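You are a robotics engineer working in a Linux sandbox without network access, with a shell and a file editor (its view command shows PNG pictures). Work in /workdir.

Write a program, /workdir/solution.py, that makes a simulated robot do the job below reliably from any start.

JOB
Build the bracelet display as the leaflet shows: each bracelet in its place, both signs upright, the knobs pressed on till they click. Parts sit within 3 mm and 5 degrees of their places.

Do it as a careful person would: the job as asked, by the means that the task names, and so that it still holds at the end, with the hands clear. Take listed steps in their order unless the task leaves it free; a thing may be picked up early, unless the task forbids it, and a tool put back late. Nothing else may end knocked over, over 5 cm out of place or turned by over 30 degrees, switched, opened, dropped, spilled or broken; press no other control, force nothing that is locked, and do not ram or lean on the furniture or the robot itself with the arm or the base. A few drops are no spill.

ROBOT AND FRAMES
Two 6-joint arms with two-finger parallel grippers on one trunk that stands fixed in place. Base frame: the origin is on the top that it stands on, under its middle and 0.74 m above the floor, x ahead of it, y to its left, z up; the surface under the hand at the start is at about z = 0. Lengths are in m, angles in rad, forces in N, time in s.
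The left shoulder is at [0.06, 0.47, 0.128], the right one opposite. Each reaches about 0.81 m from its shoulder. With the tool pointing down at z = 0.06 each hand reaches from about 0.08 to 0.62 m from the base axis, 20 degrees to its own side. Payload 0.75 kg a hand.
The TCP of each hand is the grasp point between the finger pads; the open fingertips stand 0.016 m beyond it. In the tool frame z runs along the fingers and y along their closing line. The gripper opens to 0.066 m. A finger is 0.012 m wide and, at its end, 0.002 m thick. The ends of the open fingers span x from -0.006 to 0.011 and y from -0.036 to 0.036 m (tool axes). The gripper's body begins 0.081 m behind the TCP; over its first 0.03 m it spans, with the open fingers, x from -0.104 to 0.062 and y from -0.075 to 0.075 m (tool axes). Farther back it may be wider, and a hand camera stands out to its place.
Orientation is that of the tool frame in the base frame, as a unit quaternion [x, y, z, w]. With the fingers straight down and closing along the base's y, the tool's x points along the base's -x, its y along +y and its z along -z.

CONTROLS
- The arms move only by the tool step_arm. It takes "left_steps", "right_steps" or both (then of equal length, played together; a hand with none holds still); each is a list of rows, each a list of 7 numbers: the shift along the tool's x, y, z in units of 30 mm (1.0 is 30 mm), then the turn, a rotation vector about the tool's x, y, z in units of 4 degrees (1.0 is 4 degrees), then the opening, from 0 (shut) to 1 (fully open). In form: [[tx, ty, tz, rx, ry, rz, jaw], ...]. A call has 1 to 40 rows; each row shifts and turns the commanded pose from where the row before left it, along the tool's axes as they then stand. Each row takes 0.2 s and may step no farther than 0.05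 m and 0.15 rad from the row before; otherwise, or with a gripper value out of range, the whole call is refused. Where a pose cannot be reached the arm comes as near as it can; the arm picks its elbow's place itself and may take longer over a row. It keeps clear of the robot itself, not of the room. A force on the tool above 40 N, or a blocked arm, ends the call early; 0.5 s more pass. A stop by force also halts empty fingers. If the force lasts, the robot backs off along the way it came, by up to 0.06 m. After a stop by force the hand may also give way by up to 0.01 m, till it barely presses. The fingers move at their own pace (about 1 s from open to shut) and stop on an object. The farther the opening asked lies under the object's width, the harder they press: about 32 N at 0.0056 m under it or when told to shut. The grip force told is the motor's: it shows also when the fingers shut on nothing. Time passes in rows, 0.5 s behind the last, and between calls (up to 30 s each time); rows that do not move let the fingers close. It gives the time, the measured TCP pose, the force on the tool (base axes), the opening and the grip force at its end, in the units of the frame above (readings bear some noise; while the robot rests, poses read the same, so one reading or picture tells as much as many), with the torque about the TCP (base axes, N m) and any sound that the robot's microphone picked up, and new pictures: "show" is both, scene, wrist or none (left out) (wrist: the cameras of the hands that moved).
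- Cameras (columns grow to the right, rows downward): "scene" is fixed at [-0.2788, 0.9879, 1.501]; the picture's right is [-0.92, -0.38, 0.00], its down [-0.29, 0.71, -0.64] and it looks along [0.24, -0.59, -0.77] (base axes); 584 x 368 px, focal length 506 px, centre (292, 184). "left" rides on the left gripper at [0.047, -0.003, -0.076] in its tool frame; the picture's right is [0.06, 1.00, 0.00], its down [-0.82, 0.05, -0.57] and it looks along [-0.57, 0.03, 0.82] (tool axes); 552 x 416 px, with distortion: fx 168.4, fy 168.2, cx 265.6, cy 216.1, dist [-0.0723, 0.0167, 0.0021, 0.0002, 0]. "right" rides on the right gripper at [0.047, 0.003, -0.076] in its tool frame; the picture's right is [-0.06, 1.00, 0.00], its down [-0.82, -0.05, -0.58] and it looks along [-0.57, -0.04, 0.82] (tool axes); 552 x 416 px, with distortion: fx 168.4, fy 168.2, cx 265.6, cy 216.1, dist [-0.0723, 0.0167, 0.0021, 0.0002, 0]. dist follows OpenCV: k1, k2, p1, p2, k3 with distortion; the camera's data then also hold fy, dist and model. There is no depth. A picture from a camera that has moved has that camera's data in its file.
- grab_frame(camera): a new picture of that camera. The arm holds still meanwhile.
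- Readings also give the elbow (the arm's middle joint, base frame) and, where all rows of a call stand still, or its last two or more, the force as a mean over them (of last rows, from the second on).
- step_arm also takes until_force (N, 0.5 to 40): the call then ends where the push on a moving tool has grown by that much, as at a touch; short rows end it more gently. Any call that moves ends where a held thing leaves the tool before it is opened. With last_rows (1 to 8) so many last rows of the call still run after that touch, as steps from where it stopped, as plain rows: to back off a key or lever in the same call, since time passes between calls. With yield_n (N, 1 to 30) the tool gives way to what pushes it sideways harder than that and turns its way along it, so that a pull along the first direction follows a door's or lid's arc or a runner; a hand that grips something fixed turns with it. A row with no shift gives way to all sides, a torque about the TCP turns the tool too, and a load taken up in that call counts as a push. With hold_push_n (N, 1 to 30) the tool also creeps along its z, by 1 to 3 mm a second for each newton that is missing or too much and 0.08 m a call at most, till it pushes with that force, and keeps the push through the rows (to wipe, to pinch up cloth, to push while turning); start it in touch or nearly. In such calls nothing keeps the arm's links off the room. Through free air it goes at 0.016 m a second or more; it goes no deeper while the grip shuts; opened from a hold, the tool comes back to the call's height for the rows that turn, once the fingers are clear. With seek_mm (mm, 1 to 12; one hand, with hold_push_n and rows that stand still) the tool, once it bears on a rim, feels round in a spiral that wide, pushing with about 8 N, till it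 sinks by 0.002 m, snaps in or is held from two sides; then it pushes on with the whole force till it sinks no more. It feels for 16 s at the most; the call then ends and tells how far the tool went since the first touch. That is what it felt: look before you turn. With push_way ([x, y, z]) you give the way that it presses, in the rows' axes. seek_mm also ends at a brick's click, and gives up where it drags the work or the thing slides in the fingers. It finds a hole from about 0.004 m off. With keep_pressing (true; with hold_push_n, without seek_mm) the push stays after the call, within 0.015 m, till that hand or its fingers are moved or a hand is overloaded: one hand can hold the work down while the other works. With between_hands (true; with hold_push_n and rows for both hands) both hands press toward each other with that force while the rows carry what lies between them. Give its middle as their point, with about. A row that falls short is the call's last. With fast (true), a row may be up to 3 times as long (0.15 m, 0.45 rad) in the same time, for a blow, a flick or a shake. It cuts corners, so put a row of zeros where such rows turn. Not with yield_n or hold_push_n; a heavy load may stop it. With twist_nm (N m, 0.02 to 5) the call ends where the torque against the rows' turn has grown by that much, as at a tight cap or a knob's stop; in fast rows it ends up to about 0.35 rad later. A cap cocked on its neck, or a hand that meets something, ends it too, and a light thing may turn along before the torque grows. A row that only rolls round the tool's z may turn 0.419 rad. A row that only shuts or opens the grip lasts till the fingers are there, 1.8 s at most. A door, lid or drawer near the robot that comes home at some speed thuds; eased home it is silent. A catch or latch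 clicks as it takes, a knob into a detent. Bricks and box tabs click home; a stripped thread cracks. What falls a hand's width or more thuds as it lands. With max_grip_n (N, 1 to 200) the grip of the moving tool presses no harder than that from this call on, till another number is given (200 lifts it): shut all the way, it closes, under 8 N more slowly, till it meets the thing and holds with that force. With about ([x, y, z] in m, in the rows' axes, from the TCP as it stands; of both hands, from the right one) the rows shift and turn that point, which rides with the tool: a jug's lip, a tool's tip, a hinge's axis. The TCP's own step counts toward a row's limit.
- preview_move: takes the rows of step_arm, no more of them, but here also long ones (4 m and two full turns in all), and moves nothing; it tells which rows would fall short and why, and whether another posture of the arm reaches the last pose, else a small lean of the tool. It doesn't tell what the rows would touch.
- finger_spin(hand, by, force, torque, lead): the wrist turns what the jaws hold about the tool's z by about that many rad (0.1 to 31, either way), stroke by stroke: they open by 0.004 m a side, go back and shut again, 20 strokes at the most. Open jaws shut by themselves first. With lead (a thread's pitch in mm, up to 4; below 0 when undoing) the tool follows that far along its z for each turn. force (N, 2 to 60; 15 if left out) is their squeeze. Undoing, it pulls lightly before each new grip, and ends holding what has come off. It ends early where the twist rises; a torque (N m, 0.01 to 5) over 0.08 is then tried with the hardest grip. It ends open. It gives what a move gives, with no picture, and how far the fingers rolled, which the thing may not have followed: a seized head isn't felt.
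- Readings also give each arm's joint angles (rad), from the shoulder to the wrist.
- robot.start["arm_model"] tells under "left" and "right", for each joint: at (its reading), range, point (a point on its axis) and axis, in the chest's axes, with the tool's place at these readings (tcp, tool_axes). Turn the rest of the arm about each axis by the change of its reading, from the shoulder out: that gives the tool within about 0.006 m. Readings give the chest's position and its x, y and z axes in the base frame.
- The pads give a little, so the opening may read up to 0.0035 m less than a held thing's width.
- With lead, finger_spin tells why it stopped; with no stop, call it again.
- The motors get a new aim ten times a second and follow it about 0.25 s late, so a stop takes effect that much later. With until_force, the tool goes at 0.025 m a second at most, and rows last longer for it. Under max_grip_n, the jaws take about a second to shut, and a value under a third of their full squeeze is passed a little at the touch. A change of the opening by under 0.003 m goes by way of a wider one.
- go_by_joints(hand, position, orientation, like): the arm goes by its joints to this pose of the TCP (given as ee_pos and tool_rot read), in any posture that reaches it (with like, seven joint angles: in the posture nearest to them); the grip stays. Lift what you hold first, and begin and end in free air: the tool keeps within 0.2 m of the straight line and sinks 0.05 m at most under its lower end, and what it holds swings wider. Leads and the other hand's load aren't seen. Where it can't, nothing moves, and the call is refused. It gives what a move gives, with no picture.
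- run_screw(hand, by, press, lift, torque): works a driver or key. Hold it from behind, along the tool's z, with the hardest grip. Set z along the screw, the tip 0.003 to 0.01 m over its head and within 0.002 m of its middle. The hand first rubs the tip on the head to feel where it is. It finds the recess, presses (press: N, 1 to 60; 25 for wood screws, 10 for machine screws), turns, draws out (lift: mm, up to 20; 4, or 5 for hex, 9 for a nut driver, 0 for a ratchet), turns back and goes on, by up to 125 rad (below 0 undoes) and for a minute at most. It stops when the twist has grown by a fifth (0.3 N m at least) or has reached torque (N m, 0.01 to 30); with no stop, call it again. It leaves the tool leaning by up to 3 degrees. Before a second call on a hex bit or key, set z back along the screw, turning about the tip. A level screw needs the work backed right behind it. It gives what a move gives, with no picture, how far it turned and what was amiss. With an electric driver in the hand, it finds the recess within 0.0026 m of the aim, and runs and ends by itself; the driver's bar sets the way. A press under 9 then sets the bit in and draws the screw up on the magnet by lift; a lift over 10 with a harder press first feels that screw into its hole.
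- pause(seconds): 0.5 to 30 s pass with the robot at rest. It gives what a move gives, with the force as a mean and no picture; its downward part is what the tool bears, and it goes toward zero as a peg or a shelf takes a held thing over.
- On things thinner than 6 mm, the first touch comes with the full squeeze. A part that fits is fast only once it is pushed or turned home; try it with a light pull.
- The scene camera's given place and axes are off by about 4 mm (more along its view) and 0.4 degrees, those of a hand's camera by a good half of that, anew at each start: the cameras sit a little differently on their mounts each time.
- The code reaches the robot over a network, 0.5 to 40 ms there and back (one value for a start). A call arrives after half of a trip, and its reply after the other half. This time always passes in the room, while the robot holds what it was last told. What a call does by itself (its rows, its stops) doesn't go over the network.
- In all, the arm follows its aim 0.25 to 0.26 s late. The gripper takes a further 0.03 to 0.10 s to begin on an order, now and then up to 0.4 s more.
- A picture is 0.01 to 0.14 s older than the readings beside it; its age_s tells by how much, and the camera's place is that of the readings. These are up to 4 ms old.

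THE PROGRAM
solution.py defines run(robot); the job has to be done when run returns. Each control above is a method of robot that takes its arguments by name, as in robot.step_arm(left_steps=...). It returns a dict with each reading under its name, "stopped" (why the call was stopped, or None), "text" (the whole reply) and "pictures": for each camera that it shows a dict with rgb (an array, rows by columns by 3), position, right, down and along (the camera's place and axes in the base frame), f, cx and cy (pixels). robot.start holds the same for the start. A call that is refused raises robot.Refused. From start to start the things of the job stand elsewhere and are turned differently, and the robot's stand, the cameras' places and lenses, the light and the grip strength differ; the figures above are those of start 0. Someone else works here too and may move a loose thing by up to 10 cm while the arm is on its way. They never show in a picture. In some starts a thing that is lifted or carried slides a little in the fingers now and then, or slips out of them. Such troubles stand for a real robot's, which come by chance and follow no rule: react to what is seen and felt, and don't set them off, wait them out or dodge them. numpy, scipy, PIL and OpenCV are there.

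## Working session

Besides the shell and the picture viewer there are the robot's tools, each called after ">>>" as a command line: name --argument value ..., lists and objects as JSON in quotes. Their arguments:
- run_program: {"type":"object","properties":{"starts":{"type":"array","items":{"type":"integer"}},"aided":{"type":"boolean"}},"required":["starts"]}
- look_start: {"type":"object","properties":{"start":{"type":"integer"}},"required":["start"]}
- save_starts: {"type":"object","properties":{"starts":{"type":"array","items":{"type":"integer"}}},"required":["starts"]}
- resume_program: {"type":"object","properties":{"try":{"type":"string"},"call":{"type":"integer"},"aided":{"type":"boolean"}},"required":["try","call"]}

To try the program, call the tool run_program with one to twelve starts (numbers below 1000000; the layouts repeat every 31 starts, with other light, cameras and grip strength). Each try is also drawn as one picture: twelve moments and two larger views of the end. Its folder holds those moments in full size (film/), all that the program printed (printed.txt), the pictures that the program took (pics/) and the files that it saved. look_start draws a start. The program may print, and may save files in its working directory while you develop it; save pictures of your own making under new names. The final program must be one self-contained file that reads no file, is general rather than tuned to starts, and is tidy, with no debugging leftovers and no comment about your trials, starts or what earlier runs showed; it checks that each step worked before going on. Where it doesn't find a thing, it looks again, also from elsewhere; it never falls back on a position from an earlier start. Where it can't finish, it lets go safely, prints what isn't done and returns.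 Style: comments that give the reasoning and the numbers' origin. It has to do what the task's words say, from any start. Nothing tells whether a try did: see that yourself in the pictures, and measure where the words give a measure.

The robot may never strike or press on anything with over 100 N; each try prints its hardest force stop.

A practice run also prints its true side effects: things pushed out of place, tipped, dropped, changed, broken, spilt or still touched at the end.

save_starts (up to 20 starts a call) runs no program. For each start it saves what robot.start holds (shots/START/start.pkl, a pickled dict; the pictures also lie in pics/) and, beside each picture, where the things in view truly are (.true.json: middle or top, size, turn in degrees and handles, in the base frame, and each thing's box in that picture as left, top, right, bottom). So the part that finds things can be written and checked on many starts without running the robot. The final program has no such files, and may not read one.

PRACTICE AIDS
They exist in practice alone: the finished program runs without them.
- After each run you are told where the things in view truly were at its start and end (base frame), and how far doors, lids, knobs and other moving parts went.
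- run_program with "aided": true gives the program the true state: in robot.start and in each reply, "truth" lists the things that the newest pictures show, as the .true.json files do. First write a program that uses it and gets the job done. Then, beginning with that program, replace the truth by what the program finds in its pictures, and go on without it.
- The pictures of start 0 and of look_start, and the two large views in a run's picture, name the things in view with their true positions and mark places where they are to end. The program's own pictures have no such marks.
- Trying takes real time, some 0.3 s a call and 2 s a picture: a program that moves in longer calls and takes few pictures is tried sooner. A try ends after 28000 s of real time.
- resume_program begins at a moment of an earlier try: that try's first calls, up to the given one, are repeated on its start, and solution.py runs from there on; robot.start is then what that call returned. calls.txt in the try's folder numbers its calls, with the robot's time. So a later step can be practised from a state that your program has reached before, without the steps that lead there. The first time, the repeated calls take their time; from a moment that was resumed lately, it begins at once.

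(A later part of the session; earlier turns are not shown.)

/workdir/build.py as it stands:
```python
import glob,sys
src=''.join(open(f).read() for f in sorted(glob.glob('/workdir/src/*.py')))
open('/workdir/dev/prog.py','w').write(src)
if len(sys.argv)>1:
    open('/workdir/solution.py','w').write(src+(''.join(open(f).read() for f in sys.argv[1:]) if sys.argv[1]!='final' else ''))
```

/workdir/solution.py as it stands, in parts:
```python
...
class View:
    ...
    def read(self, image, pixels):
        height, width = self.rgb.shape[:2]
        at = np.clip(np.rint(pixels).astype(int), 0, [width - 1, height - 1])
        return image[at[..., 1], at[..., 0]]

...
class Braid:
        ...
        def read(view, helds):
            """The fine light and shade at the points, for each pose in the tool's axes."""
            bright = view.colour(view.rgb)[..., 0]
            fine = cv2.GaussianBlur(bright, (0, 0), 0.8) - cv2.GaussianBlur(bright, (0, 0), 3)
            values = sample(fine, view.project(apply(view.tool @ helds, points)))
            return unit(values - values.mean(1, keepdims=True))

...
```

```bash
cd /workdir && sed -n 1,330p src/25_parts.py
```

```text
# ------------------------------------------------------------------ the parts (mm; measured in pictures)

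WALNUT = Paint([(-1.7, -0.55), (0.07, 0.45), (-0.08, 0.4)])
BEECH = Paint([(-0.9, -0.1), (0.12, 0.35), (0.25, 0.6)])
BRASS = Paint([(-1.3, -0.2), (0.12, 0.3), (0.65, 1.5)], fringe=1.0)      # at its rim it mirrors what is behind it
BLACK = Paint([(-3, -1.0), (-0.15, 0.1), (-0.3, 0.1)])
CREAM = Paint([(-0.8, 0.4), (0.0, 0.15), (0.02, 0.25)])
TABLE = Paint([(-0.5, 0.5), (-0.06, 0.06), (-0.12, 0.1)])
CORDS = {"purple": Paint([(-1.8, -0.5), (0.12, 0.4), (-0.8, -0.33)]), "teal": Paint([(-1.8, -0.6), (-1.1, -0.35), (-0.7, -0.2)]),
         "pink": Paint([(-1.3, -0.2), (0.45, 0.9), (-0.12, 0.06)]), "yellow": Paint([(-1.5, -0.4), (0.05, 0.2), (0.6, 1.5)]),
         "grey": Paint([(-1.2, -0.6), (-0.09, 0), (-0.2, -0.03)], rough=True),
         "white": Paint([(-0.4, 0.1), (-0.06, 0.02), (-0.1, 0.02)], rough=True)}


def rectangle(length, width, band=0, middle=0):
    """A stencil's area: a rectangle, or a band round it."""
    def area(x, y):
        beyond = np.maximum(np.abs(x - middle) - length / 2, np.abs(y) - width / 2)
        return (beyond > 0) & (beyond < band) if band else beyond < 0
    return area


def annuli(*bounds):
    return lambda x, y: np.any([(np.hypot(x, y) >= inner) & (np.hypot(x, y) < outer) for inner, outer in bounds], axis=0)


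class Solid:
    """A block or a round post to keep clear of, as it stands in its thing's axes."""

    def __init__(self, low, high, length=0, width=0, radius=0, x=0, y=0, lean=0):
        self.pose = turn(1, lean) @ shift(x * MM, y * MM, (low + high) / 2 * MM)
        self.half, self.radius = np.array([length, width, high - low]) / 2 * MM, radius * MM
        ends = (low - high) / 2, (high - low) / 2
        self.hull = apply(self.pose, lathe([(radius, z) for z in ends], 12) if radius else
                          box((-length / 2, length / 2), (-width / 2, width / 2), ends))

    def distance(self, pose, points):
        beyond = np.abs(apply(inverse(pose @ self.pose), points)) - self.half
        x, y, z = beyond[..., 0], beyond[..., 1], beyond[..., 2]
        side = np.hypot(np.maximum(x, 0), np.maximum(y, 0)) + np.minimum(np.maximum(x, y), 0) - self.radius
        return np.hypot(np.maximum(side, 0), np.maximum(z, 0)) + np.minimum(np.maximum(side, z), 0)

    def balls(self):
        """Balls (x, y, z, radius) that fill it, well enough."""
        half = self.half + [self.radius, self.radius, 0]
        radius = max(half.min(), 6 * MM)
        axes = [np.linspace(-reach, reach, int(np.ceil(1.3 * reach / radius)) + 1) for reach in np.maximum(half - radius, 0)]
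        centres = apply(self.pose, np.array(list(itertools.product(*axes))))
        return np.c_[centres, np.full(len(centres), radius)]


# Spreads for Fit: a thing that is where it should be; one that lies flat somewhere near; one that may lie anyhow;
# one that is seen by an arm which isn't calibrated yet.
SNUG = [1.5 * MM, 1.5 * MM, 0.5 * MM, 0.003, 0.003, 0.02]
LEVEL = [10 * MM, 10 * MM, 0.7 * MM, 0.004, 0.004, 0.15]
LOOSE = [10 * MM] * 3 + [0.15] * 3
FREE = [30 * MM] * 3 + [0.1] * 3


def plainest(fits):
    """Of fits with more and more freedom, a freer one counts only if it explains clearly more of the outline."""
    for rank, fit in enumerate(fits):
        fit.support -= 0.07 * rank
    return max(fits, key=lambda fit: fit.support)


class Thing:
    """Something on the table. Its origin is the middle of its underside; its pose is None while it is not known."""

    yaws = [0.0]
    spreads = [LEVEL]

    def __init__(self, name):
        self.name, self.pose, self.mounted = name, None, False
        self.last_seen = None      # where to begin looking for it

    def hull(self):
        return [solid.hull for solid in self.solids]

    def patterns(self):
        """What to search for: stencils, and the yaws at which they are tried."""
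        return [(self.stencils, self.yaws)]

    def guesses(self, pose):
        """The ways it may lie where the stencils have found it."""
        return [pose]

    def measure(self, views, pose, others, reach, spreads=None):
        """The pose within the reach (m) that fits the pictures best, and its support."""
        distance = min(np.linalg.norm(view.pose[:3, 3] - pose[:3, 3]) for view in views)
        reach = min(16, reach * views[0].focal[0] / distance)
        axes = flat(*pose[:2, 3], heading(pose), pose[2, 3])
        fit = plainest([Fit(self, pose, views, spread, reach, axes, others) for spread in spreads or self.spreads])
        return fit.pose, fit.support * min(1, fit.shown / 15)

    def recognise(self, views, place, others):
        """Of the ways in which it may lie at this place, the one that fits the pictures best: its pose and support."""
        return max((self.measure(views, guess, others, 12 * MM) for guess in self.guesses(place)), key=lambda fit: fit[1])

    def lose(self):
        if self.pose is not None:
            self.pose, self.last_seen = None, self.pose[:3, 3] * [1, 1, 0]


class Base(Thing):
    """x points to its back; the price slot is at its front."""

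    PEGS = [shift(14 * MM, side * 62 * MM, 22 * MM) for side in (1, -1)]      # left and right, as seen from the front
    paint = WALNUT
    faces = [([rounded_box((-60, 60), (-115, 115), (1, 21.2), 3.2)], WALNUT)] + [
        ([apply(peg, lathe([(6, -1), (6, 20), (3.9, 22)], 16))], BEECH) for peg in PEGS]
    stencils, yaws = [(15, rectangle(112, 222), rectangle(130, 240, 20))], np.arange(0, 180, 6) * DEG
    solids = [Solid(0, 22, 120, 230), Solid(0, 31, 14, 59, x=-44.5)] + [Solid(0, 44, radius=6, x=14, y=y) for y in (62, -62)]

    def guesses(self, pose):
        return [pose, pose @ turn(2, np.pi)]


class Leaflet(Thing):
    """The tent card, which leans back. Its origin lies under its dark print of the display from above."""

    LEAN = 26 * DEG
    paint = WALNUT
    faces = [([apply(turn(1, LEAN), box((0, 0.1), (-65.5, 65.5), (13, 81)))], WALNUT)]
    stencils = [(z, rectangle(6, 125, middle=0.49 * z), lambda x, y, z=z: (np.abs(x - 0.49 * z) < 4) & (np.abs(np.abs(y) - 80) < 10))
                for z in (18, 30, 67)] + [(z, lambda x, y: x > np.inf, rectangle(6, 125, middle=0.49 * z)) for z in (3, 82)]
    yaws = np.arange(-30, 31, 6) * DEG
    solids = [Solid(0, 297, 60, 420, x=30, y=103, lean=LEAN), Solid(0, 150, 100, 420, x=143, y=103)]


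class Holder(Thing):
    """The stand in which the two signs come, 30 mm to either side of its middle."""

    SLOTS = {"header sign": shift(0, 30 * MM, 10 * MM), "price sign": shift(0, -30 * MM, 10 * MM)}
    paint = Paint([(-1.3, -0.4), (0.08, 0.3), (0.05, 0.4)])
    faces = [([box((-42, 42), (-45, 45), (0, 7))], paint), ([box((-35, 35), (28.5, 31.5), (10, 60))], BLACK)]
    stencils, yaws = [(7, rectangle(78, 84), rectangle(92, 98, 15))], np.arange(0, 180, 10) * DEG
    solids = [Solid(0, 19, 84, 90)]

    def guesses(self, pose):
        return [pose @ turn(2, k * np.pi / 2) for k in range(4)]


YAWS = np.arange(24) * 15 * DEG


class Grip:
    """A way to hold a part (mm and degrees), at each of the YAWS and leans: the height of the fingertips, the width between
    them, and how far they open.

    within: how far the hand's yaw may be from the given one, or its opposite. lean: the best, and the scale.
    aside: off the part's middle, along the closing line. beyond: past its middle, the way the fingers point.
    back: the open fingers go down and up this far behind.
    """

    def __init__(self, height, width, opening, yaw=0, within=90, lean=(0, 35), leans=range(-36, 49, 12), aside=0, beyond=0, back=0):
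        self.height, self.width, self.opening, self.back = height * MM, width * MM, opening * MM, back * MM
        self.leans, self.pinch = np.array(leans), width < 5      # what is that thin swivels between the pads
        tips = flat(0, 0, YAWS[:, None], self.height) @ shift(np.sign(leans) * beyond * MM, aside * MM)
        self.grasps, self.approaches = (tips @ shift(-behind) @ turn(1, np.pi - self.leans * DEG) @ shift(*-TIP)
                                        for behind in (0, self.back))
        askew = np.abs(wrap(2 * (YAWS[:, None] - yaw * DEG))) / 2 / DEG
        self.dislike = np.where(askew < within + 1, ((self.leans - lean[0]) / lean[1]) ** 2, np.inf)


# On the table the hand can lean from -39 degrees (its housing) to 51 (its camera): just a quarter turn. These are its leans to
# the axis of a fallen part: two for standing it up, two for laying it down if it is on its head, the rest for carrying it as it is.
TIPPING = [-39, 51, -129, 141, -65, 65, -90, 90, -165, 165]


class Part(Thing):
    """A thing that is to be mounted. place: its pose in the base's axes. depth: how far it goes down into or over what takes it."""

    seated_spreads = [SNUG, LOOSE]
    turns = range(24)      # by which steps of 15 degrees it may be turned in its place
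    share = 0.7            # of the task's allowance, which it may use up at first
    home = 6.5 * MM        # at this height over its seat it is past the last edge at which it may catch
    astray = 4 * MM        # how far beside its way in it may come to rest
    slots = None           # if it can't stand on the table: where on the base it may be set down on its way
    falls = []             # if it can be stood up again: its poses over the origin when it is on its side, and on its head

    def __init__(self, name, place, depth):
        super().__init__(name)
        self.place, self.depth = place, depth * MM
        self.taken_from, self.times_fitted = None, 0
        self.failed = []      # the grasps with which something went wrong

    def bounds(self):
        points = apply(self.pose, np.vstack(self.hull()))
        return points.min(0), points.max(0)

    def on_base(self):
        return self.bounds()[0][2] > 15 * MM

    def fallen(self):
        return tilt(self.pose) > 60 * DEG

    def propped(self, pose, others):
        """The pose tipped up until the part is clear of the low things that it reaches over, with its middle as low as can be.
        None if it is clear as it is: an overlap of under 3 mm may be the measure's error."""
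        points = np.mgrid[-84:85:3, -33:34:3, 0:97:3].reshape(3, -1).T * MM
        points = apply(pose, points[np.min([solid.distance(np.eye(4), points) for solid in self.solids], 0) < 0.1 * MM])
        ground, middle = np.zeros(len(points)), points.mean(0)
        for other, solid in ((other, solid) for other in others for solid in other.solids):
            if (top := apply(other.pose, solid.hull)[:, 2].max()) < 35 * MM:      # the base's rails end at 31 mm
                over = solid.distance(other.pose, points * [1, 1, 0] + (top - 5 * MM) * UP) < -3 * MM
                ground = np.maximum(ground, top * over)
        if not ((ground > 0) & (points[:, 2] < ground - 3 * MM)).any():
            return None
        lifts = np.c_[(points - middle)[:, :2], np.ones(len(points))]      # of each point, by the slopes and the middle's rise
        x, y, z = linprog([0, 0, 1], -lifts, points[:, 2] - ground, bounds=[(-0.7, 0.7)] * 2 + [(None, None)]).x
        return nudged(shift(*middle), np.array([0, 0, z, y, -x, 0])) @ shift(*-middle) @ pose

    def recognise(self, views, place, others):
        """If it has been dropped, it may lean on the base or on another part. From above that hardly shows, but the overlap does."""
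        pose, support = super().recognise(views, place, others)
        propped = None if self.taken_from is None else self.propped(pose, others)
        return (pose, support) if propped is None else self.measure(views, propped, others, 8 * MM)

    def rise(self, grip):
        """How far the hand rises from the grasp: till the fingertips are 25 mm over the part, and till it is off its seat."""
        over = self.bounds()[1][2] + 25 * MM - apply(self.pose, grip.height * UP)[2]
        return max(over, self.on_base() * (self.depth + 20 * MM))

    def in_place(self, base):
        """Whether it is within the task's 3 mm and 5 degrees. After its first two fittings, the room that is left for
        the measure's error is given up bit by bit."""
        share = np.interp(self.times_fitted, [2, 5], [self.share, 1])
        off, ways = inverse(base @ self.place) @ self.pose, len(self.turns)
        askew = wrap(heading(off) * ways) / ways if ways < len(YAWS) else 0
        return np.linalg.norm(off[:3, 3]) < share * 3 * MM and np.hypot(tilt(off), askew) < share * 5 * DEG

    def measure_held(self, view, held, others, lifted):
        """Its pose in the tool's axes. One picture hardly tells its distance; but before it is lifted its height is known, and
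        afterwards it can only slide down or up between the pads, and swivel."""
        x, _, z = view.tool[2, :3]
        plumb = view.tool @ shift(*TIP) @ turn(1, np.arctan2(x, z))
        spread = [0.4 * MM, 0.3 * MM, 3 * MM, 0.01, 0.08, 0.01] if lifted else [1.5 * MM, 0.5 * MM, 0.5 * MM, 0.01, 0.02, 0.02]
        fit = Fit(self, view.tool @ held, [view], spread, 14 if lifted else 8, plumb)
        return inverse(view.tool) @ fit.pose if fit.support > 0.4 else held


class Roll(Part):
    grips = [Grip(50, 36, 58, lean=(24, 24))]      # leaning, the camera sees past it to the peg
    paint = BEECH
    faces = [([lathe([(18, 0), (18, 69), (12.3, 76)]), lathe([(4.9, 76), (4.9, 86.3)], 16),
               lathe([(3.4, 86), (3.4, 95), (1.5, 97)], 16)], BEECH)]
    stencils = [(z, annuli((0, 15)), annuli((24, 36))) for z in (10, 35, 60)]
    solids = [Solid(0, 75, radius=18), Solid(0, 97, radius=5)]
    falls = [shift(-38 * MM, 0, 18 * MM) @ turn(1, np.pi / 2)]
    tipping = [Grip(40, 36, opening, leans=TIPPING, beyond=4) for opening in (60, 44)]
    # In slices as high as a bracelet, since only those above a bracelet can hide it.
    HULL = [lathe([(18, z), (18, z + 18)]) for z in (0, 18, 36)] + [lathe([(18, 54), (18, 69), (12.3, 76)])] + faces[0][0][1:]

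    def __init__(self, peg):
        super().__init__("display roll", peg, 22)

    def hull(self):
        return self.HULL

    def patterns(self):
        on_side = [(18, rectangle(66, 30), rectangle(115, 50, 12))], YAWS[:12]
        return super().patterns() + [on_side] * (self.taken_from is not None)

    def guesses(self, pose):
        return [pose] + [pose @ turn(2, yaw) @ self.falls[0] for yaw in (0, np.pi) if self.taken_from is not None]

    def measure(self, views, pose, others, reach, spreads=None):
        """On its side, four fifths of its outline fit with its ends swapped; so each look from two sides tries that too."""
        swapped = [pose @ shift(z=76 * MM) @ turn(0, np.pi)] * int(len(views) > 1 and tilt(pose) > 45 * DEG)
        return max((Thing.measure(self, views, way, others, reach, spreads) for way in [pose] + swapped), key=lambda fit: fit[1])


class Bracelet(Part):
    """x points to its knot."""

    # From outside, where the open fingers barely pass, and not on the knot; or, to get it out of a corner, by its cord.
    # There the inner finger's back would come down on the cord if it leant by more than 24 degrees.
    grips = [Grip(4, 62, 66, within=45, back=22),
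             *(Grip(6, 8, 26, within=60, leans=range(-24, 25, 12), aside=aside) for aside in (27, -27))]
    grips[0].dislike[::2] += 2      # to the pads it has twelve corners, one at the knot; held by two of them it may turn
    turns = [0]
    stencils = [(9, annuli((24, 30)), annuli((0, 14), (40, 48)))]
    solids = [Solid(0, 18, radius=32), Solid(3, 15, radius=6, x=33)]
    HULL = hoop([(22, 0), (22, 18), (33, 18), (33, 0)], 12) + [solids[1].hull]

    def __init__(self, colour, peg, layer, knot):
        low = 18 * layer
        super().__init__(colour + " bracelet", peg @ flat(0, 0, (180 + knot) * DEG, low * MM), 97 - low)
        self.paint, self.braid = CORDS[colour], None
        self.share = (0.45, 0.55, 0.7)[layer]      # the lower ones may yet be dragged by a millimetre when the next is set right
        self.faces = [(RING, self.paint)]

    def hull(self):
        return self.HULL

    def measure(self, views, pose, others, reach, spreads=None):
        found, clearness = fit_ring(views, pose, self.paint, others, reach)
        # On the display its knot is half hidden among others: a small turn is the measure's error, a large one a mistake.
        if spreads is self.seated_spreads and not 7 * DEG < abs(heading(inverse(pose) @ found)) < 25 * DEG:
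            found[:3, :3] = pose[:3, :3]
        if spreads in (self.spreads, self.seated_spreads):      # these looks are from above
            found = fit_waves(views, found, others)
        circle = apply(found, lathe([(27, 9), (27, 15)], 60))
        shade = 0 if spreads is None else 1      # in a search it has to be told from the others; later the hand's shadow is on it
        matches = np.concatenate([view.read(self.paint.map(view, shade), pixels[view.shows(pixels, view.covered(others), circle[:, 2])])
                                  for view in views for pixels in [view.project(circle)]] + [[0]])
        # Only its better lit half tells its colour. Shadows on the bare table are up to 0.55 clear, bracelets 0.85 or more.
        return found, np.mean(matches[matches >= np.median(matches)]) * np.clip((clearness - 0.5) / 0.35, 0, 1)

    def measure_held(self, view, held, others, lifted):
        """From so near its outline is too ragged to go by; its pattern tells how it has slid."""
        if lifted:
            slid, likeness = self.braid.follow(view, others)
            held = slid if likeness > 0.4 else held
        self.braid = Braid(view, held, others)
        return held


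class Bar(Part):
    """x runs along it. It is held by the rails on its top, so that the fingers stay clear of whatever it lies on. They open
    less than it is wide, and go right down to its top: the rails are only 11 mm high, and it may slide by 8."""

    PLACE, SLOT = (flat(14 * MM, 0, np.pi / 2, z * MM) for z in (100, 110))
    grips, turns = [Grip(8.5, 13, 23, within=0, lean=(0, 17))], [0, 12]
    paint = WALNUT
    faces = [([box((-82.5, 82.5), y, (0, 7.7)) for y in ((-14.1, -6), (6, 14.1))] + [box((-39, 39), (-6.7, 6.7), (7, 18.7))]
              + [box(x, (-7, 7), (0, 7.7)) for x in ((-82.5, -68), (-56, 56), (68, 82.5))]
```

```bash
cd /workdir && sed -n '39,60p;84,126p' runs/046_start230/out.txt | cut -c1-220
```

```text
purple c159 r g0 y165 l36 $2.3 
 look#23 1.00 [0.2 -0.1 0.0][0.0 0.0 -3.2] T[-1.1 3.0 1.8]y-1
 last#24 1.00 [0.8 0.6 0.0][0.0 0.0 0.0]
 held#25  w60.8 [0.0 0.0 0.0][0.0 0.0 0.0]
 held#26 0.93  [0.0 0.0 0.0][0.0 0.0 0.0]
!! DROP purple bracelet 25 29 [382.8 -18.2 153.8]
!! purple bracelet: injected drop
purple c188 l g0 y135 l36 $3.6 
 base#27 0.99/0.99 [0.1 -0.6 -0.4]
 look#28 1.00 [2.2 1.4 0.0][0.0 -0.0 4.0] T[-0.5 0.1 0.0]y-0
 base#29 0.98 [-0.0 0.6 -1.8]
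 held#30  w60.8 [0.0 0.0 0.0][0.0 0.0 0.0] T[-0.9 -1.3 0.1]y0
 held#31 0.97  [0.0 0.0 0.0][0.0 0.0 0.0] T[-0.4 -1.2 -0.3]y-1t1
 release [0.3 -0.1 5.8]
 base#32 0.98/0.98 [-0.3 -0.6 -0.5]
 look#33 1.00 [0.2 -0.1 -0.0][0.0 0.0 0.0] T[-0.4 -0.6 0.0]y-0
CHECKPOINT 3 call 222 t 285.4 cpu 13
teal c222 r g0 y225 l24 $2.2 
 look#34 1.00 [-0.8 -0.3 0.0][0.0 0.0 2.2] T[-0.4 -1.4 0.9]y-0
 last#35 1.00 [1.2 -3.3 0.0][0.0 0.0 7.4]
 held#36  w60.9 [0.0 0.0 0.0][0.0 0.0 0.0]
 held#37 0.94  [0.0 0.0 0.0][0.0 0.0 0.0]
pink c322 r g0 y225 l12 $0.9 
 look#50 1.00 [-1.1 2.0 0.0][0.0 0.0 1.9] T[0.1 -1.8 0.6]y0
 last#51 1.00 [1.0 -0.4 0.0][0.0 0.0 0.8]
 held#52  w60.8 [0.0 0.0 0.0][0.0 0.0 0.0]
 held#53 0.91  [0.0 0.0 0.0][0.0 0.0 0.0]
!! DROP pink bracelet 10 15 [391.3 -14.4 180.6]
!! pink bracelet: injected drop
pink c344 r g0 y225 l24 $1.5 
 base#54 0.92/0.93 [-0.8 0.1 -0.2]
 look#55 0.92 [11.4 2.9 -0.1][0.0 0.0 0.0] T[22.8 -43.7 -7.0]y1t20
 base#56 0.97 [-0.8 0.3 -0.3]
!! pink bracelet: it isn't in the fingers
pink c381 r g0 y195 l24 $1.6 
 base#57 0.89/0.91 [1.3 0.0 -0.2]
 look#58 0.00 [0.0 0.0 0.0][0.0 0.0 0.0] T[63.1 -28.8 -24.9]y33t29
!! pink bracelet: it isn't where it was
!! find pink bracelet [449.7 -43.5 14.5] T[-3.9 1.0 1.8]y-88t29
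pink c393 r g1 y240 l-24 $4.7 relay[260.0 -60.0] t0
 look#59 1.00 [3.0 0.9 -1.4][3.5 0.0 7.3] T[-7.2 -0.2 3.4]y-96t29
 last#60 1.00 [-2.8 -0.4 1.4][-44.4 -0.6 -92.1]
 held#61  w9.8 [0.0 0.0 0.0][0.0 0.0 0.0] T[-8.1 -1.5 3.8]y-94t29
 held#62 0.58  [0.2 0.0 0.1][0.0 1.5 -0.0] T[-8.6 -1.5 4.6]y-94t29
 held#63 0.69  [0.0 0.0 0.0][0.0 0.0 0.0]
 release [-0.1 -0.1 1.4] thud
pink c415 r g0 y195 l12 $1.2 
 look#64 1.00 [-5.6 2.4 0.0][-0.0 -0.0 -99.0] T[-0.1 1.0 -0.2]y-1
pink c419 r g0 y195 l24 $1.0 
 look#65 1.00 [-0.3 -0.2 0.0][0.0 0.0 -0.4] T[0.2 1.2 -0.2]y-0
 last#66 1.00 [0.4 -1.1 0.0][0.0 0.0 0.0]
 held#67  w61.0 [0.0 0.0 0.0][0.0 0.0 0.0]
 held#68 0.78  [0.0 0.0 0.0][0.0 0.0 0.0]
 held#69 0.95  [0.0 0.0 0.5][0.0 0.0 0.0] T[0.5 0.7 -0.1]y0
 base#70 0.98 [-0.5 0.2 -0.2]
 held#71 0.82  [-1.2 0.0 -0.4][0.0 -3.0 0.0] T[-0.5 1.0 -1.2]y0
 release [0.2 -0.1 6.9]
 base#72 0.90/0.98 [0.7 0.1 -0.7]
 look#73 1.00 [-0.8 0.8 -0.0][0.0 0.0 0.0] T[-0.2 0.1 -0.0]y0
!! RESULT  338.4/-12/20/0 head 320.0/-100/20/0
!! RESULT  338.4/-12/20/0 head 320.0/-100/20/0
!! Not done: yellow bracelet, white bracelet, grey bracelet, top bar, brass knob, brass knob, price sign, header sign
END t 574.4 cpu 24
VERDICT disp 1.0/0/0/0 disp 1.0/0/-0/0 purp 4.0/0/1/0 teal 1.5/0/0/0 pink 1.4/0/0/0 yell 267.4/-40/176/0 whit 157.0/-58/-129/0 grey 140.8/-58/-174/0 top  270.2/-100/-30/0 bras 263.9/-110/-0/0 bras 379.5/-110/-0/0 pric 33
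```

```bash
cd /workdir && sed -n 330,470p src/25_parts.py; cat src/22_ringfit.py
```

```text
              + [box(x, (-7, 7), (0, 7.7)) for x in ((-82.5, -68), (-56, 56), (68, 82.5))]
              + [piece + [x * MM, 0, 0] for x in (-62, 62) for piece in hoop([(5.5, 0), (5.5, 7.7), (9, 7.7), (9, 0)], 10)], WALNUT)]
    stencils, yaws = [(12, rectangle(156, 22), rectangle(175, 40, 12))], np.arange(0, 180, 4) * DEG
    solids = [Solid(0, 8, 165, 28.4), Solid(0, 19, 78, 13.4)]
    spreads = [LOOSE]
    astray = 2.2 * MM      # it catches on the pins' steps, and there it has only so much play

    def __init__(self):
        super().__init__("top bar", self.PLACE, 19)

    def guesses(self, pose):
        """It may lie flat, or lean on its rest along its length or across."""
        return [pose @ shift(z=7 * MM) @ turn(0, roll * DEG) @ turn(1, pitch * DEG)
                for roll, pitch in ((0, 0), (0, 10), (0, -10), (30, 0), (-30, 0))]


class Underside(Thing):
    """The flat side of a knob, with its hole. It may be anything from dark to glaring."""

    paint = Paint([(-2, 0.6), (0, 0.3), (0.3, 1.6)])
    faces = [([lathe([(11, 0), (11, 0.1)])], paint), ([lathe([(3.6, 0), (3.6, 0.1)], 16)], Paint([(-3, -1), (0, 0.4), (0.2, 1.6)]))]


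class Knob(Part):
    grips = [Grip(4, 22, 40, lean=(-24, 24))]      # at this lean the camera is straight above it
    paint, home = BRASS, 4 * MM
    faces = [([lathe([(11, 0), (11, 14), (9, 18), (6.3, 21)])], BRASS)]
    stencils = [(10, annuli((0, 9)), annuli((17, 26)))]
    solids = [Solid(0, 21, radius=11)]
    falls = [shift(-10 * MM, 0, 11 * MM) @ turn(1, np.pi / 2), shift(z=21 * MM) @ turn(1, np.pi)]
    tipping = [Grip(7, 22, opening, leans=TIPPING, beyond=3) for opening in (44, 30)]

    def __init__(self, peg):
        super().__init__("brass knob", peg @ shift(z=88 * MM), 9)

    def hull(self):
        return self.faces[0][0]

    def guesses(self, pose):
        fallen = [turn(2, yaw) @ self.falls[0] for yaw in YAWS[::2]] + self.falls[1:]
        return [pose] + [pose @ way for way in fallen if self.taken_from is not None]

    def measure(self, views, pose, others, reach, spreads=None):
        """On its head, its dome mirrors the table and fades from sight. But then its hole shows, darker than the face by 0.85
        or more; a dome's middle is never darker by 0.3. It may lean by 22 degrees, on a facet of its dome."""
        if tilt(pose) < 120 * DEG:
            return super().measure(views, pose, others, reach, spreads)
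        pose, _ = Underside(self.name).measure(views, pose, others, reach, [LEVEL, LOOSE] if len(views) > 1 else spreads)
        circles = apply(pose, lathe([(7, 0), (1.8, 0)], 12)).reshape(2, 12, 3)
        face, hole = np.mean([view.colour(sample(view.rgb, view.project(circles)))[..., 0] for view in views], (0, 2))
        return pose, min(face - hole, 1)

    def in_place(self, base):
        """Only its click tells that it is on."""
        return self.mounted

    def measure_held(self, view, held, others, lifted):
        """Its rim fades into what is behind it, but the middle of its yellow is sure. A later slide doesn't show from above."""
        around, pose = grid([-16 * MM] * 2, [16.1 * MM] * 2, 0.5 * MM), view.tool @ held
        for _ in range(0 if lifted or self.fallen() else 3):
            yellow = view.colour(sample(view.rgb, view.project(apply(pose, 10 * MM * UP) + around)))[..., 2]
            pose = shift(*np.average(around, (0, 1), np.clip(yellow - 0.35, 1e-6, 0.3))) @ pose
        return inverse(view.tool) @ pose


class Sign(Part):
    """It stands upright, with x along its width. Both of its sides are printed. It is held by its edges, if the fingers
    open that far, or by its faces."""

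    turns = [0, 12]
    home = 5.5 * MM      # a slot's rails are 9 mm high, the stops at its ends 6 mm
    spreads = [[3 * MM, 3 * MM, 0.7 * MM, 0.005, 0.005, 0.05], LOOSE]
    seated_spreads = [[2 * MM, 0.7 * MM, 0.7 * MM, 0.01, 0.003, 0.01]]

    def __init__(self, name, place, length, height, paint, slots):
        super().__init__(name, place, 9)
        self.paint, self.slots, self.slots_in_turn = paint, slots, itertools.cycle([*slots, place, None])
        self.grips = [Grip(height - 20, length, length + 12, 90, 0)] * (length < 53) + [Grip(height - 18, 3, 18, within=0)]
        self.faces = [([box((-length / 2, length / 2), (-1.5, 1.5), (0, height))], paint)]
        self.solids, self.size = [Solid(0, height, length, 3)], np.array([length, height]) * MM
        self.middle = shift(z=(height / 2 + 3) * MM)      # of what a slot's rails leave in sight
        self.lettering = None                             # as it is seen in the holder

    def face(self, pose, margin=0):
        """Rows of points, half a millimetre apart, on its printed part and a margin round that."""
        half = self.size / 2 - 7 * MM + margin
        return apply(pose, grid(-half, half, 0.5 * MM)[..., [0, 2, 1]])

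    def read(self, view, middle, margin=0):
        """The fine light and dark of its face, in the order of reading; and whether that is along x (1) or against it (-1)."""
        way = int(np.sign(apply(inverse(middle), view.pose[:3, 3])[1]))
        bright = view.colour(sample(view.rgb, view.project(self.face(middle, margin))))[:, ::way, 0]
        return cv2.GaussianBlur(bright, (0, 0), 2) - cv2.GaussianBlur(bright, (0, 0), 6), way

    def find_lettering(self, view, level):
        """Where its lettering shows near this pose: the correlation, the slant, and how far it is off along x."""
        margin, found = np.array([12, 7]) * MM, []
        for slant in np.arange(-10, 11) * DEG:
            face, way = self.read(view, level @ self.middle @ turn(1, slant), margin)
            _, likeness, _, (column, _) = cv2.minMaxLoc(cv2.matchTemplate(face, self.lettering, cv2.TM_CCOEFF_NORMED))
            found.append((likeness, slant, way * (column * 0.5 * MM - margin[0])))
        return max(found)

    def measure(self, views, pose, others, reach, spreads=None):
        """Once it has been handled, it may have a corner on a slot's stop, which slants it by 5 degrees or more; and it may lean on
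        a rail by 4 to 7. An empty slot has edges too, but there the lettering correlates by under 0.45, on the sign by over 0.7."""
        if len(views) == 1 or self.taken_from is None:
            pose, support = super().measure(views, pose, others, reach, spreads)
            if len(views) > 1:      # the first of two is of its face
                self.lettering, _ = self.read(views[0], pose @ self.middle)
            return pose, support
        half = self.size[0] / 2
        level = flat(*pose[:2, 3], heading(pose), pose[2, 3] - abs(pose[2, 0]) * half)
        likeness, slant, off = self.find_lettering(views[0], level)
        slant *= abs(slant) > 2.5 * DEG
        pose = level @ shift(off, 0, abs(slant) * half) @ self.middle @ turn(1, slant) @ inverse(self.middle)
        fits = [Thing.measure(self, views, pose @ turn(0, lean * DEG), others, reach, spreads) + (lean,) for lean in (0, 6, -6)]
        pose, support, _ = max(fits, key=lambda fit: fit[1] - 0.007 * abs(fit[2]))
        return pose, min(likeness, support + 0.1)      # against the table, half of its outline may fade away

    def in_place(self, base):
        """Level in its slot, it is between the stops, which leave it 1 mm of play. If it leans, its top is over 3 mm aside."""
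        off = inverse(base @ self.place) @ self.pose
        return abs(off[2, 0]) < 3 * DEG and abs(apply(off, self.size[1] * UP)[1]) < 2.7 * MM

    def measure_held(self, view, held, others, lifted):
        """Seen edge-on, a false edge would pass for a slide or a turn. A real slide is felt in the slot."""
        return held if lifted else super().measure_held(view, held, others, lifted)


def parts_in_order():
    """The leaflet's steps 2 to 8. Its knots point to the front, turned by so many degrees to the right."""
    left, right = Base.PEGS
    return [Roll(left), Roll(right),
            Bracelet("purple", left, 0, 25), Bracelet("teal", right, 0, -25),
            Bracelet("pink", left, 1, 0), Bracelet("yellow", right, 1, 0),
            Bracelet("white", left, 2, -25), Bracelet("grey", right, 2, 25),
            Bar(), Knob(left), Knob(right),
            Sign("price sign", flat(-44.5 * MM, 0, np.pi / 2, 22 * MM), 50, 40, CREAM, [Bar.SLOT]),
            Sign("header sign", Bar.SLOT, 70, 50, BLACK, [])]


# The mean outline of a braid (mm); it is as if it began a little under the table.
RING = hoop([(23, 2.6), (23, 12.6), (25, 16.6), (28.6, 16.6), (30.7, 12.6), (30.7, 2.6), (28.6, -1.4), (25, -1.4)])
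KNOT_ANGLES = np.arange(0, 360, 1.0) * DEG
# Every braid has 14 waves, with the knot in the middle of one. This is the light and shade of a wave (%) in pictures from above:
# the rows go across the cord, inwards, and the columns along it.
WAVE = np.array([[11, -14, -44, 9, 24, 19, 3, -7], [4, -26, -47, 3, 19, 23, 18, 6], [3, -25, -33, 1, 13, 12, 15, 14],
                 [9, -18, -21, 6, 13, -4, 2, 13], [13, -2, 1, 16, 12, -23, -23, 5], [15, 16, 23, 23, 6, -36, -41, -4],
                 [19, 26, 28, 17, -5, -39, -44, -2], [21, 25, 20, 4, -6, -28, -37, 1], [15, 15, 7, -4, 1, -11, -25, 1]])


def fit_ring(views, pose, paint, others, reach):
    """Centre a bracelet in the plane of this pose and turn its x to the knot, if that shows. Gives the pose, and how clear it is.

    A braid has no clean outline, and the white and grey ones differ from the table mostly by their texture. So the look
    of ring and background is learnt on the spot, and the silhouette is moved to where the pixels look most like ring.
    On the display, its roll and each bracelet under it are backgrounds of their own.
    """
    cell = 0.6 * MM
    half = int((0.046 + reach) / cell)
    plane = grid([-half, -half], [half + 1, half + 1], 1) * cell + 9 * MM * UP
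    radius = np.hypot(plane[..., 0], plane[..., 1])
    stack = [other for other in others if np.linalg.norm((other.pose - pose)[:2, 3]) < 20 * MM]

    def blur(image, size):
        return cv2.GaussianBlur(image, (0, 0), size * MM / cell)

    hidden = [view.covered(others) for view in views]
    for reach in (reach, reach / 2, 2 * MM):
        steps = int(reach / cell)
        places, knots, clearness = 0, 0, []
        for view, covered in zip(views, hidden):
            pixels = view.project(apply(pose, plane))
            shown = view.shows(pixels, covered, pose[2, 3] + 18 * MM)
            colour = blur(view.colour(sample(view.rgb, pixels)), 0.4)
            texture = np.log(blur(np.abs(blur(colour[..., 0], 0.3) - blur(colour[..., 0], 1.45)), 1.3) + 0.008)
            looks = np.dstack([colour, texture])
            ring = sample(view.mask(RING, pose).astype(np.float32), pixels)
            near = blur(ring, 1.5)
            inside, outside = shown & (near > 0.7), shown & (near < 0.1) & (radius < 0.048)
            foreign = [shown & (other.paint.match(colour) > 0.2) if isinstance(other, Bracelet) else
                       (sample(view.mask(other.hull(), other.pose), pixels) > 0) & (near < 0.3) & (radius < 0.03) for other in stack]
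            rest = ~np.any(foreign + [~shown], 0)
            inside &= rest & (paint.rough | (paint.match(colour) > 0.3))
            backgrounds = [likelihood(looks, among) for among in foreign + [outside & rest] if among.sum() > 100]
            if min(inside.sum(), (outside & rest).sum()) < 300:
                continue
            odds = blur(likelihood(looks, inside) - np.max(backgrounds, 0), 0.5)
            evidence = np.float32(np.tanh(odds / 2) * shown)
            places = places + cv2.matchTemplate(evidence, ring[steps:-steps, steps:-steps], cv2.TM_CCORR)
            beyond = evidence * (near < 0.3)
            knots = knots + cv2.filter2D(beyond, -1, np.float32(radius < 5.5 * MM)[half - 10:half + 11, half - 10:half + 11])
            clearness.append((evidence[inside].mean() - evidence[outside].mean()) / 2)
        if not clearness:
            return pose, 0.0
        places = cv2.resize(places, None, fx=3, fy=3, interpolation=cv2.INTER_CUBIC)
        row, column = (np.array(np.unravel_index(places.argmax(), places.shape)) - 1) / 3 - steps
        pose = pose @ shift(column * cell, row * cell)
    circle = [half + column, half + row] + 33 * MM / cell * np.c_[np.cos(KNOT_ANGLES), np.sin(KNOT_ANGLES)]
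    knots = sample(knots, circle[None])[0] * (cell / MM) ** 2 / len(clearness)
    angle = KNOT_ANGLES[knots.argmax()]
    lead = knots.max() - knots[np.abs(wrap(KNOT_ANGLES - angle)) > 20 * DEG].max()      # mm² more than anywhere else
    weights = np.maximum(knots - knots.max() + 15, 0) * (np.abs(wrap(KNOT_ANGLES - angle)) < 12 * DEG)
    angle += weights @ wrap(KNOT_ANGLES - angle) / weights.sum()
    return pose @ turn(2, angle * (lead > 12)), np.mean(clearness)


def likelihood(looks, among):
    """Log density of each pixel's looks under a heavy-tailed bell that is fitted to the chosen pixels."""
    chosen = looks[among]
    spread = np.cov(chosen.T) + np.diag([0.05, 0.006, 0.008, 0.1]) ** 2
    gaps = looks - chosen.mean(0)
    return -0.5 * np.log(np.linalg.det(spread)) - 6 * np.log1p(((gaps @ np.linalg.inv(spread)) * gaps).sum(-1) / 8)


class Cord:
    """Points on a bracelet, at these angles round it and round the ellipse that fills RING's section."""

    def __init__(self, around, section):
        around, section = (a.ravel() * DEG for a in np.meshgrid(around, section))
        outwards = np.c_[np.cos(around), np.sin(around), 0 * around]
        across, up = np.cos(section)[:, None], np.sin(section)[:, None] * UP
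        self.points, self.normals = (outwards * (27 + 3.5 * across) + 7.6 * UP + 8 * up) * MM, unit(2 * outwards * across + up)

    def in_sight(self, view, pose, others, facing=0.5):
        points, eye = apply(pose, self.points), apply(inverse(pose), view.pose[:3, 3])
        return (((self.normals * unit(eye - self.points)).sum(1) > facing)
                & view.shows(view.project(points), view.covered(others), points[:, 2]))


def fit_waves(views, pose, others):
    """Set a bracelet's pose right by its waves, within 2.5 mm and half a wave. They tell its turn to half a degree, where the
    knot may be 4 degrees out. From above they correlate by 0.65 or more; if they don't show, the pose stays."""
    cord = Cord(np.arange(4, 108) * 360 / 112, np.arange(30, 151, 15))      # all but the knot's wave
    shown = [cord.in_sight(view, pose, others, 0.35).reshape(-1, 8).all(1) for view in views]
    if np.sum(shown) < 25:
        return pose
    pattern = unit(np.concatenate([np.repeat(WAVE, 13, 0)[waves] for waves in shown]).ravel())
    sights = [(view, cv2.GaussianBlur(view.colour(view.rgb)[..., 0], (0, 0), 0.6), cord.points[np.repeat(waves, 8)])
              for view, waves in zip(views, shown) if waves.any()]
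    found = pose
    for step in (1, 0.25):
        x, y, yaw = (a.ravel() * step for a in np.meshgrid(np.arange(-2, 3) * MM, np.arange(-2, 3) * MM, np.arange(-4, 5) * 2.7 * DEG))
        poses = found @ flat(x, y, yaw)
        waves = np.hstack([sample(bright, view.project(apply(poses, points))) for view, bright, points in sights]).reshape(-1, 8)
        scores = unit((waves - waves.mean(1, keepdims=True)).reshape(len(poses), -1)) @ pattern
        found = poses[scores.argmax()]
    return found if scores.max() > 0.55 else pose


class Braid:
    """The pattern of a bracelet in the fingers. Its outline can't tell a slide towards the camera from one across; this can."""

    CORD = Cord(np.arange(0, 360, 2.5), np.arange(-45, 226, 18))

    def __init__(self, view, held, others):
        self.first, self.held, self.shown = view, held, self.CORD.in_sight(view, view.tool @ held, others)

    def follow(self, view, others):
        """The pose, slid and swivelled between the pads, in which the pattern shows best; and its correlation."""
        held, points = self.held, self.CORD.points[self.shown & self.CORD.in_sight(view, view.tool @ self.held, others)]
        if len(points) < 50:
            return held, 0.0

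        def read(view, helds):
            """The fine light and shade at the points, for each pose in the tool's axes."""
            bright = view.colour(view.rgb)[..., 0]
            fine = cv2.GaussianBlur(bright, (0, 0), 0.8) - cv2.GaussianBlur(bright, (0, 0), 3)
            values = sample(fine, view.project(apply(view.tool @ helds, points)))
            return unit(values - values.mean(1, keepdims=True))

        pattern = read(self.first, held[None])[0]
        for step, count in ((1.5, 8), (0.5, 3)):      # mm
            x, z = (a.ravel() * step for a in np.meshgrid(*[np.arange(-count, count + 1)] * 2))
            best = []
            for swivel in np.arange(-2, 3) * 3 * step:
                helds = shift(x * MM, 0, z * MM) @ shift(*TIP) @ turn(1, swivel * DEG) @ shift(*-TIP) @ held
                scores = read(view, helds) @ pattern - 0.002 * (np.hypot(x, z) + abs(swivel))
                best.append((scores.max(), helds[scores.argmax()]))
            score, held = max(best, key=lambda item: item[0])
        return held, score
```

```bash
cd /workdir && python3 build.py final && cp solution.py tmp/solution_047.py && python3 -c "import ast;ast.parse(open('solution.py').read())" && wc -l solution.py && grep -n 'truth\|DROP\|open(' solution.py | head
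```

```text
2077 solution.py
```

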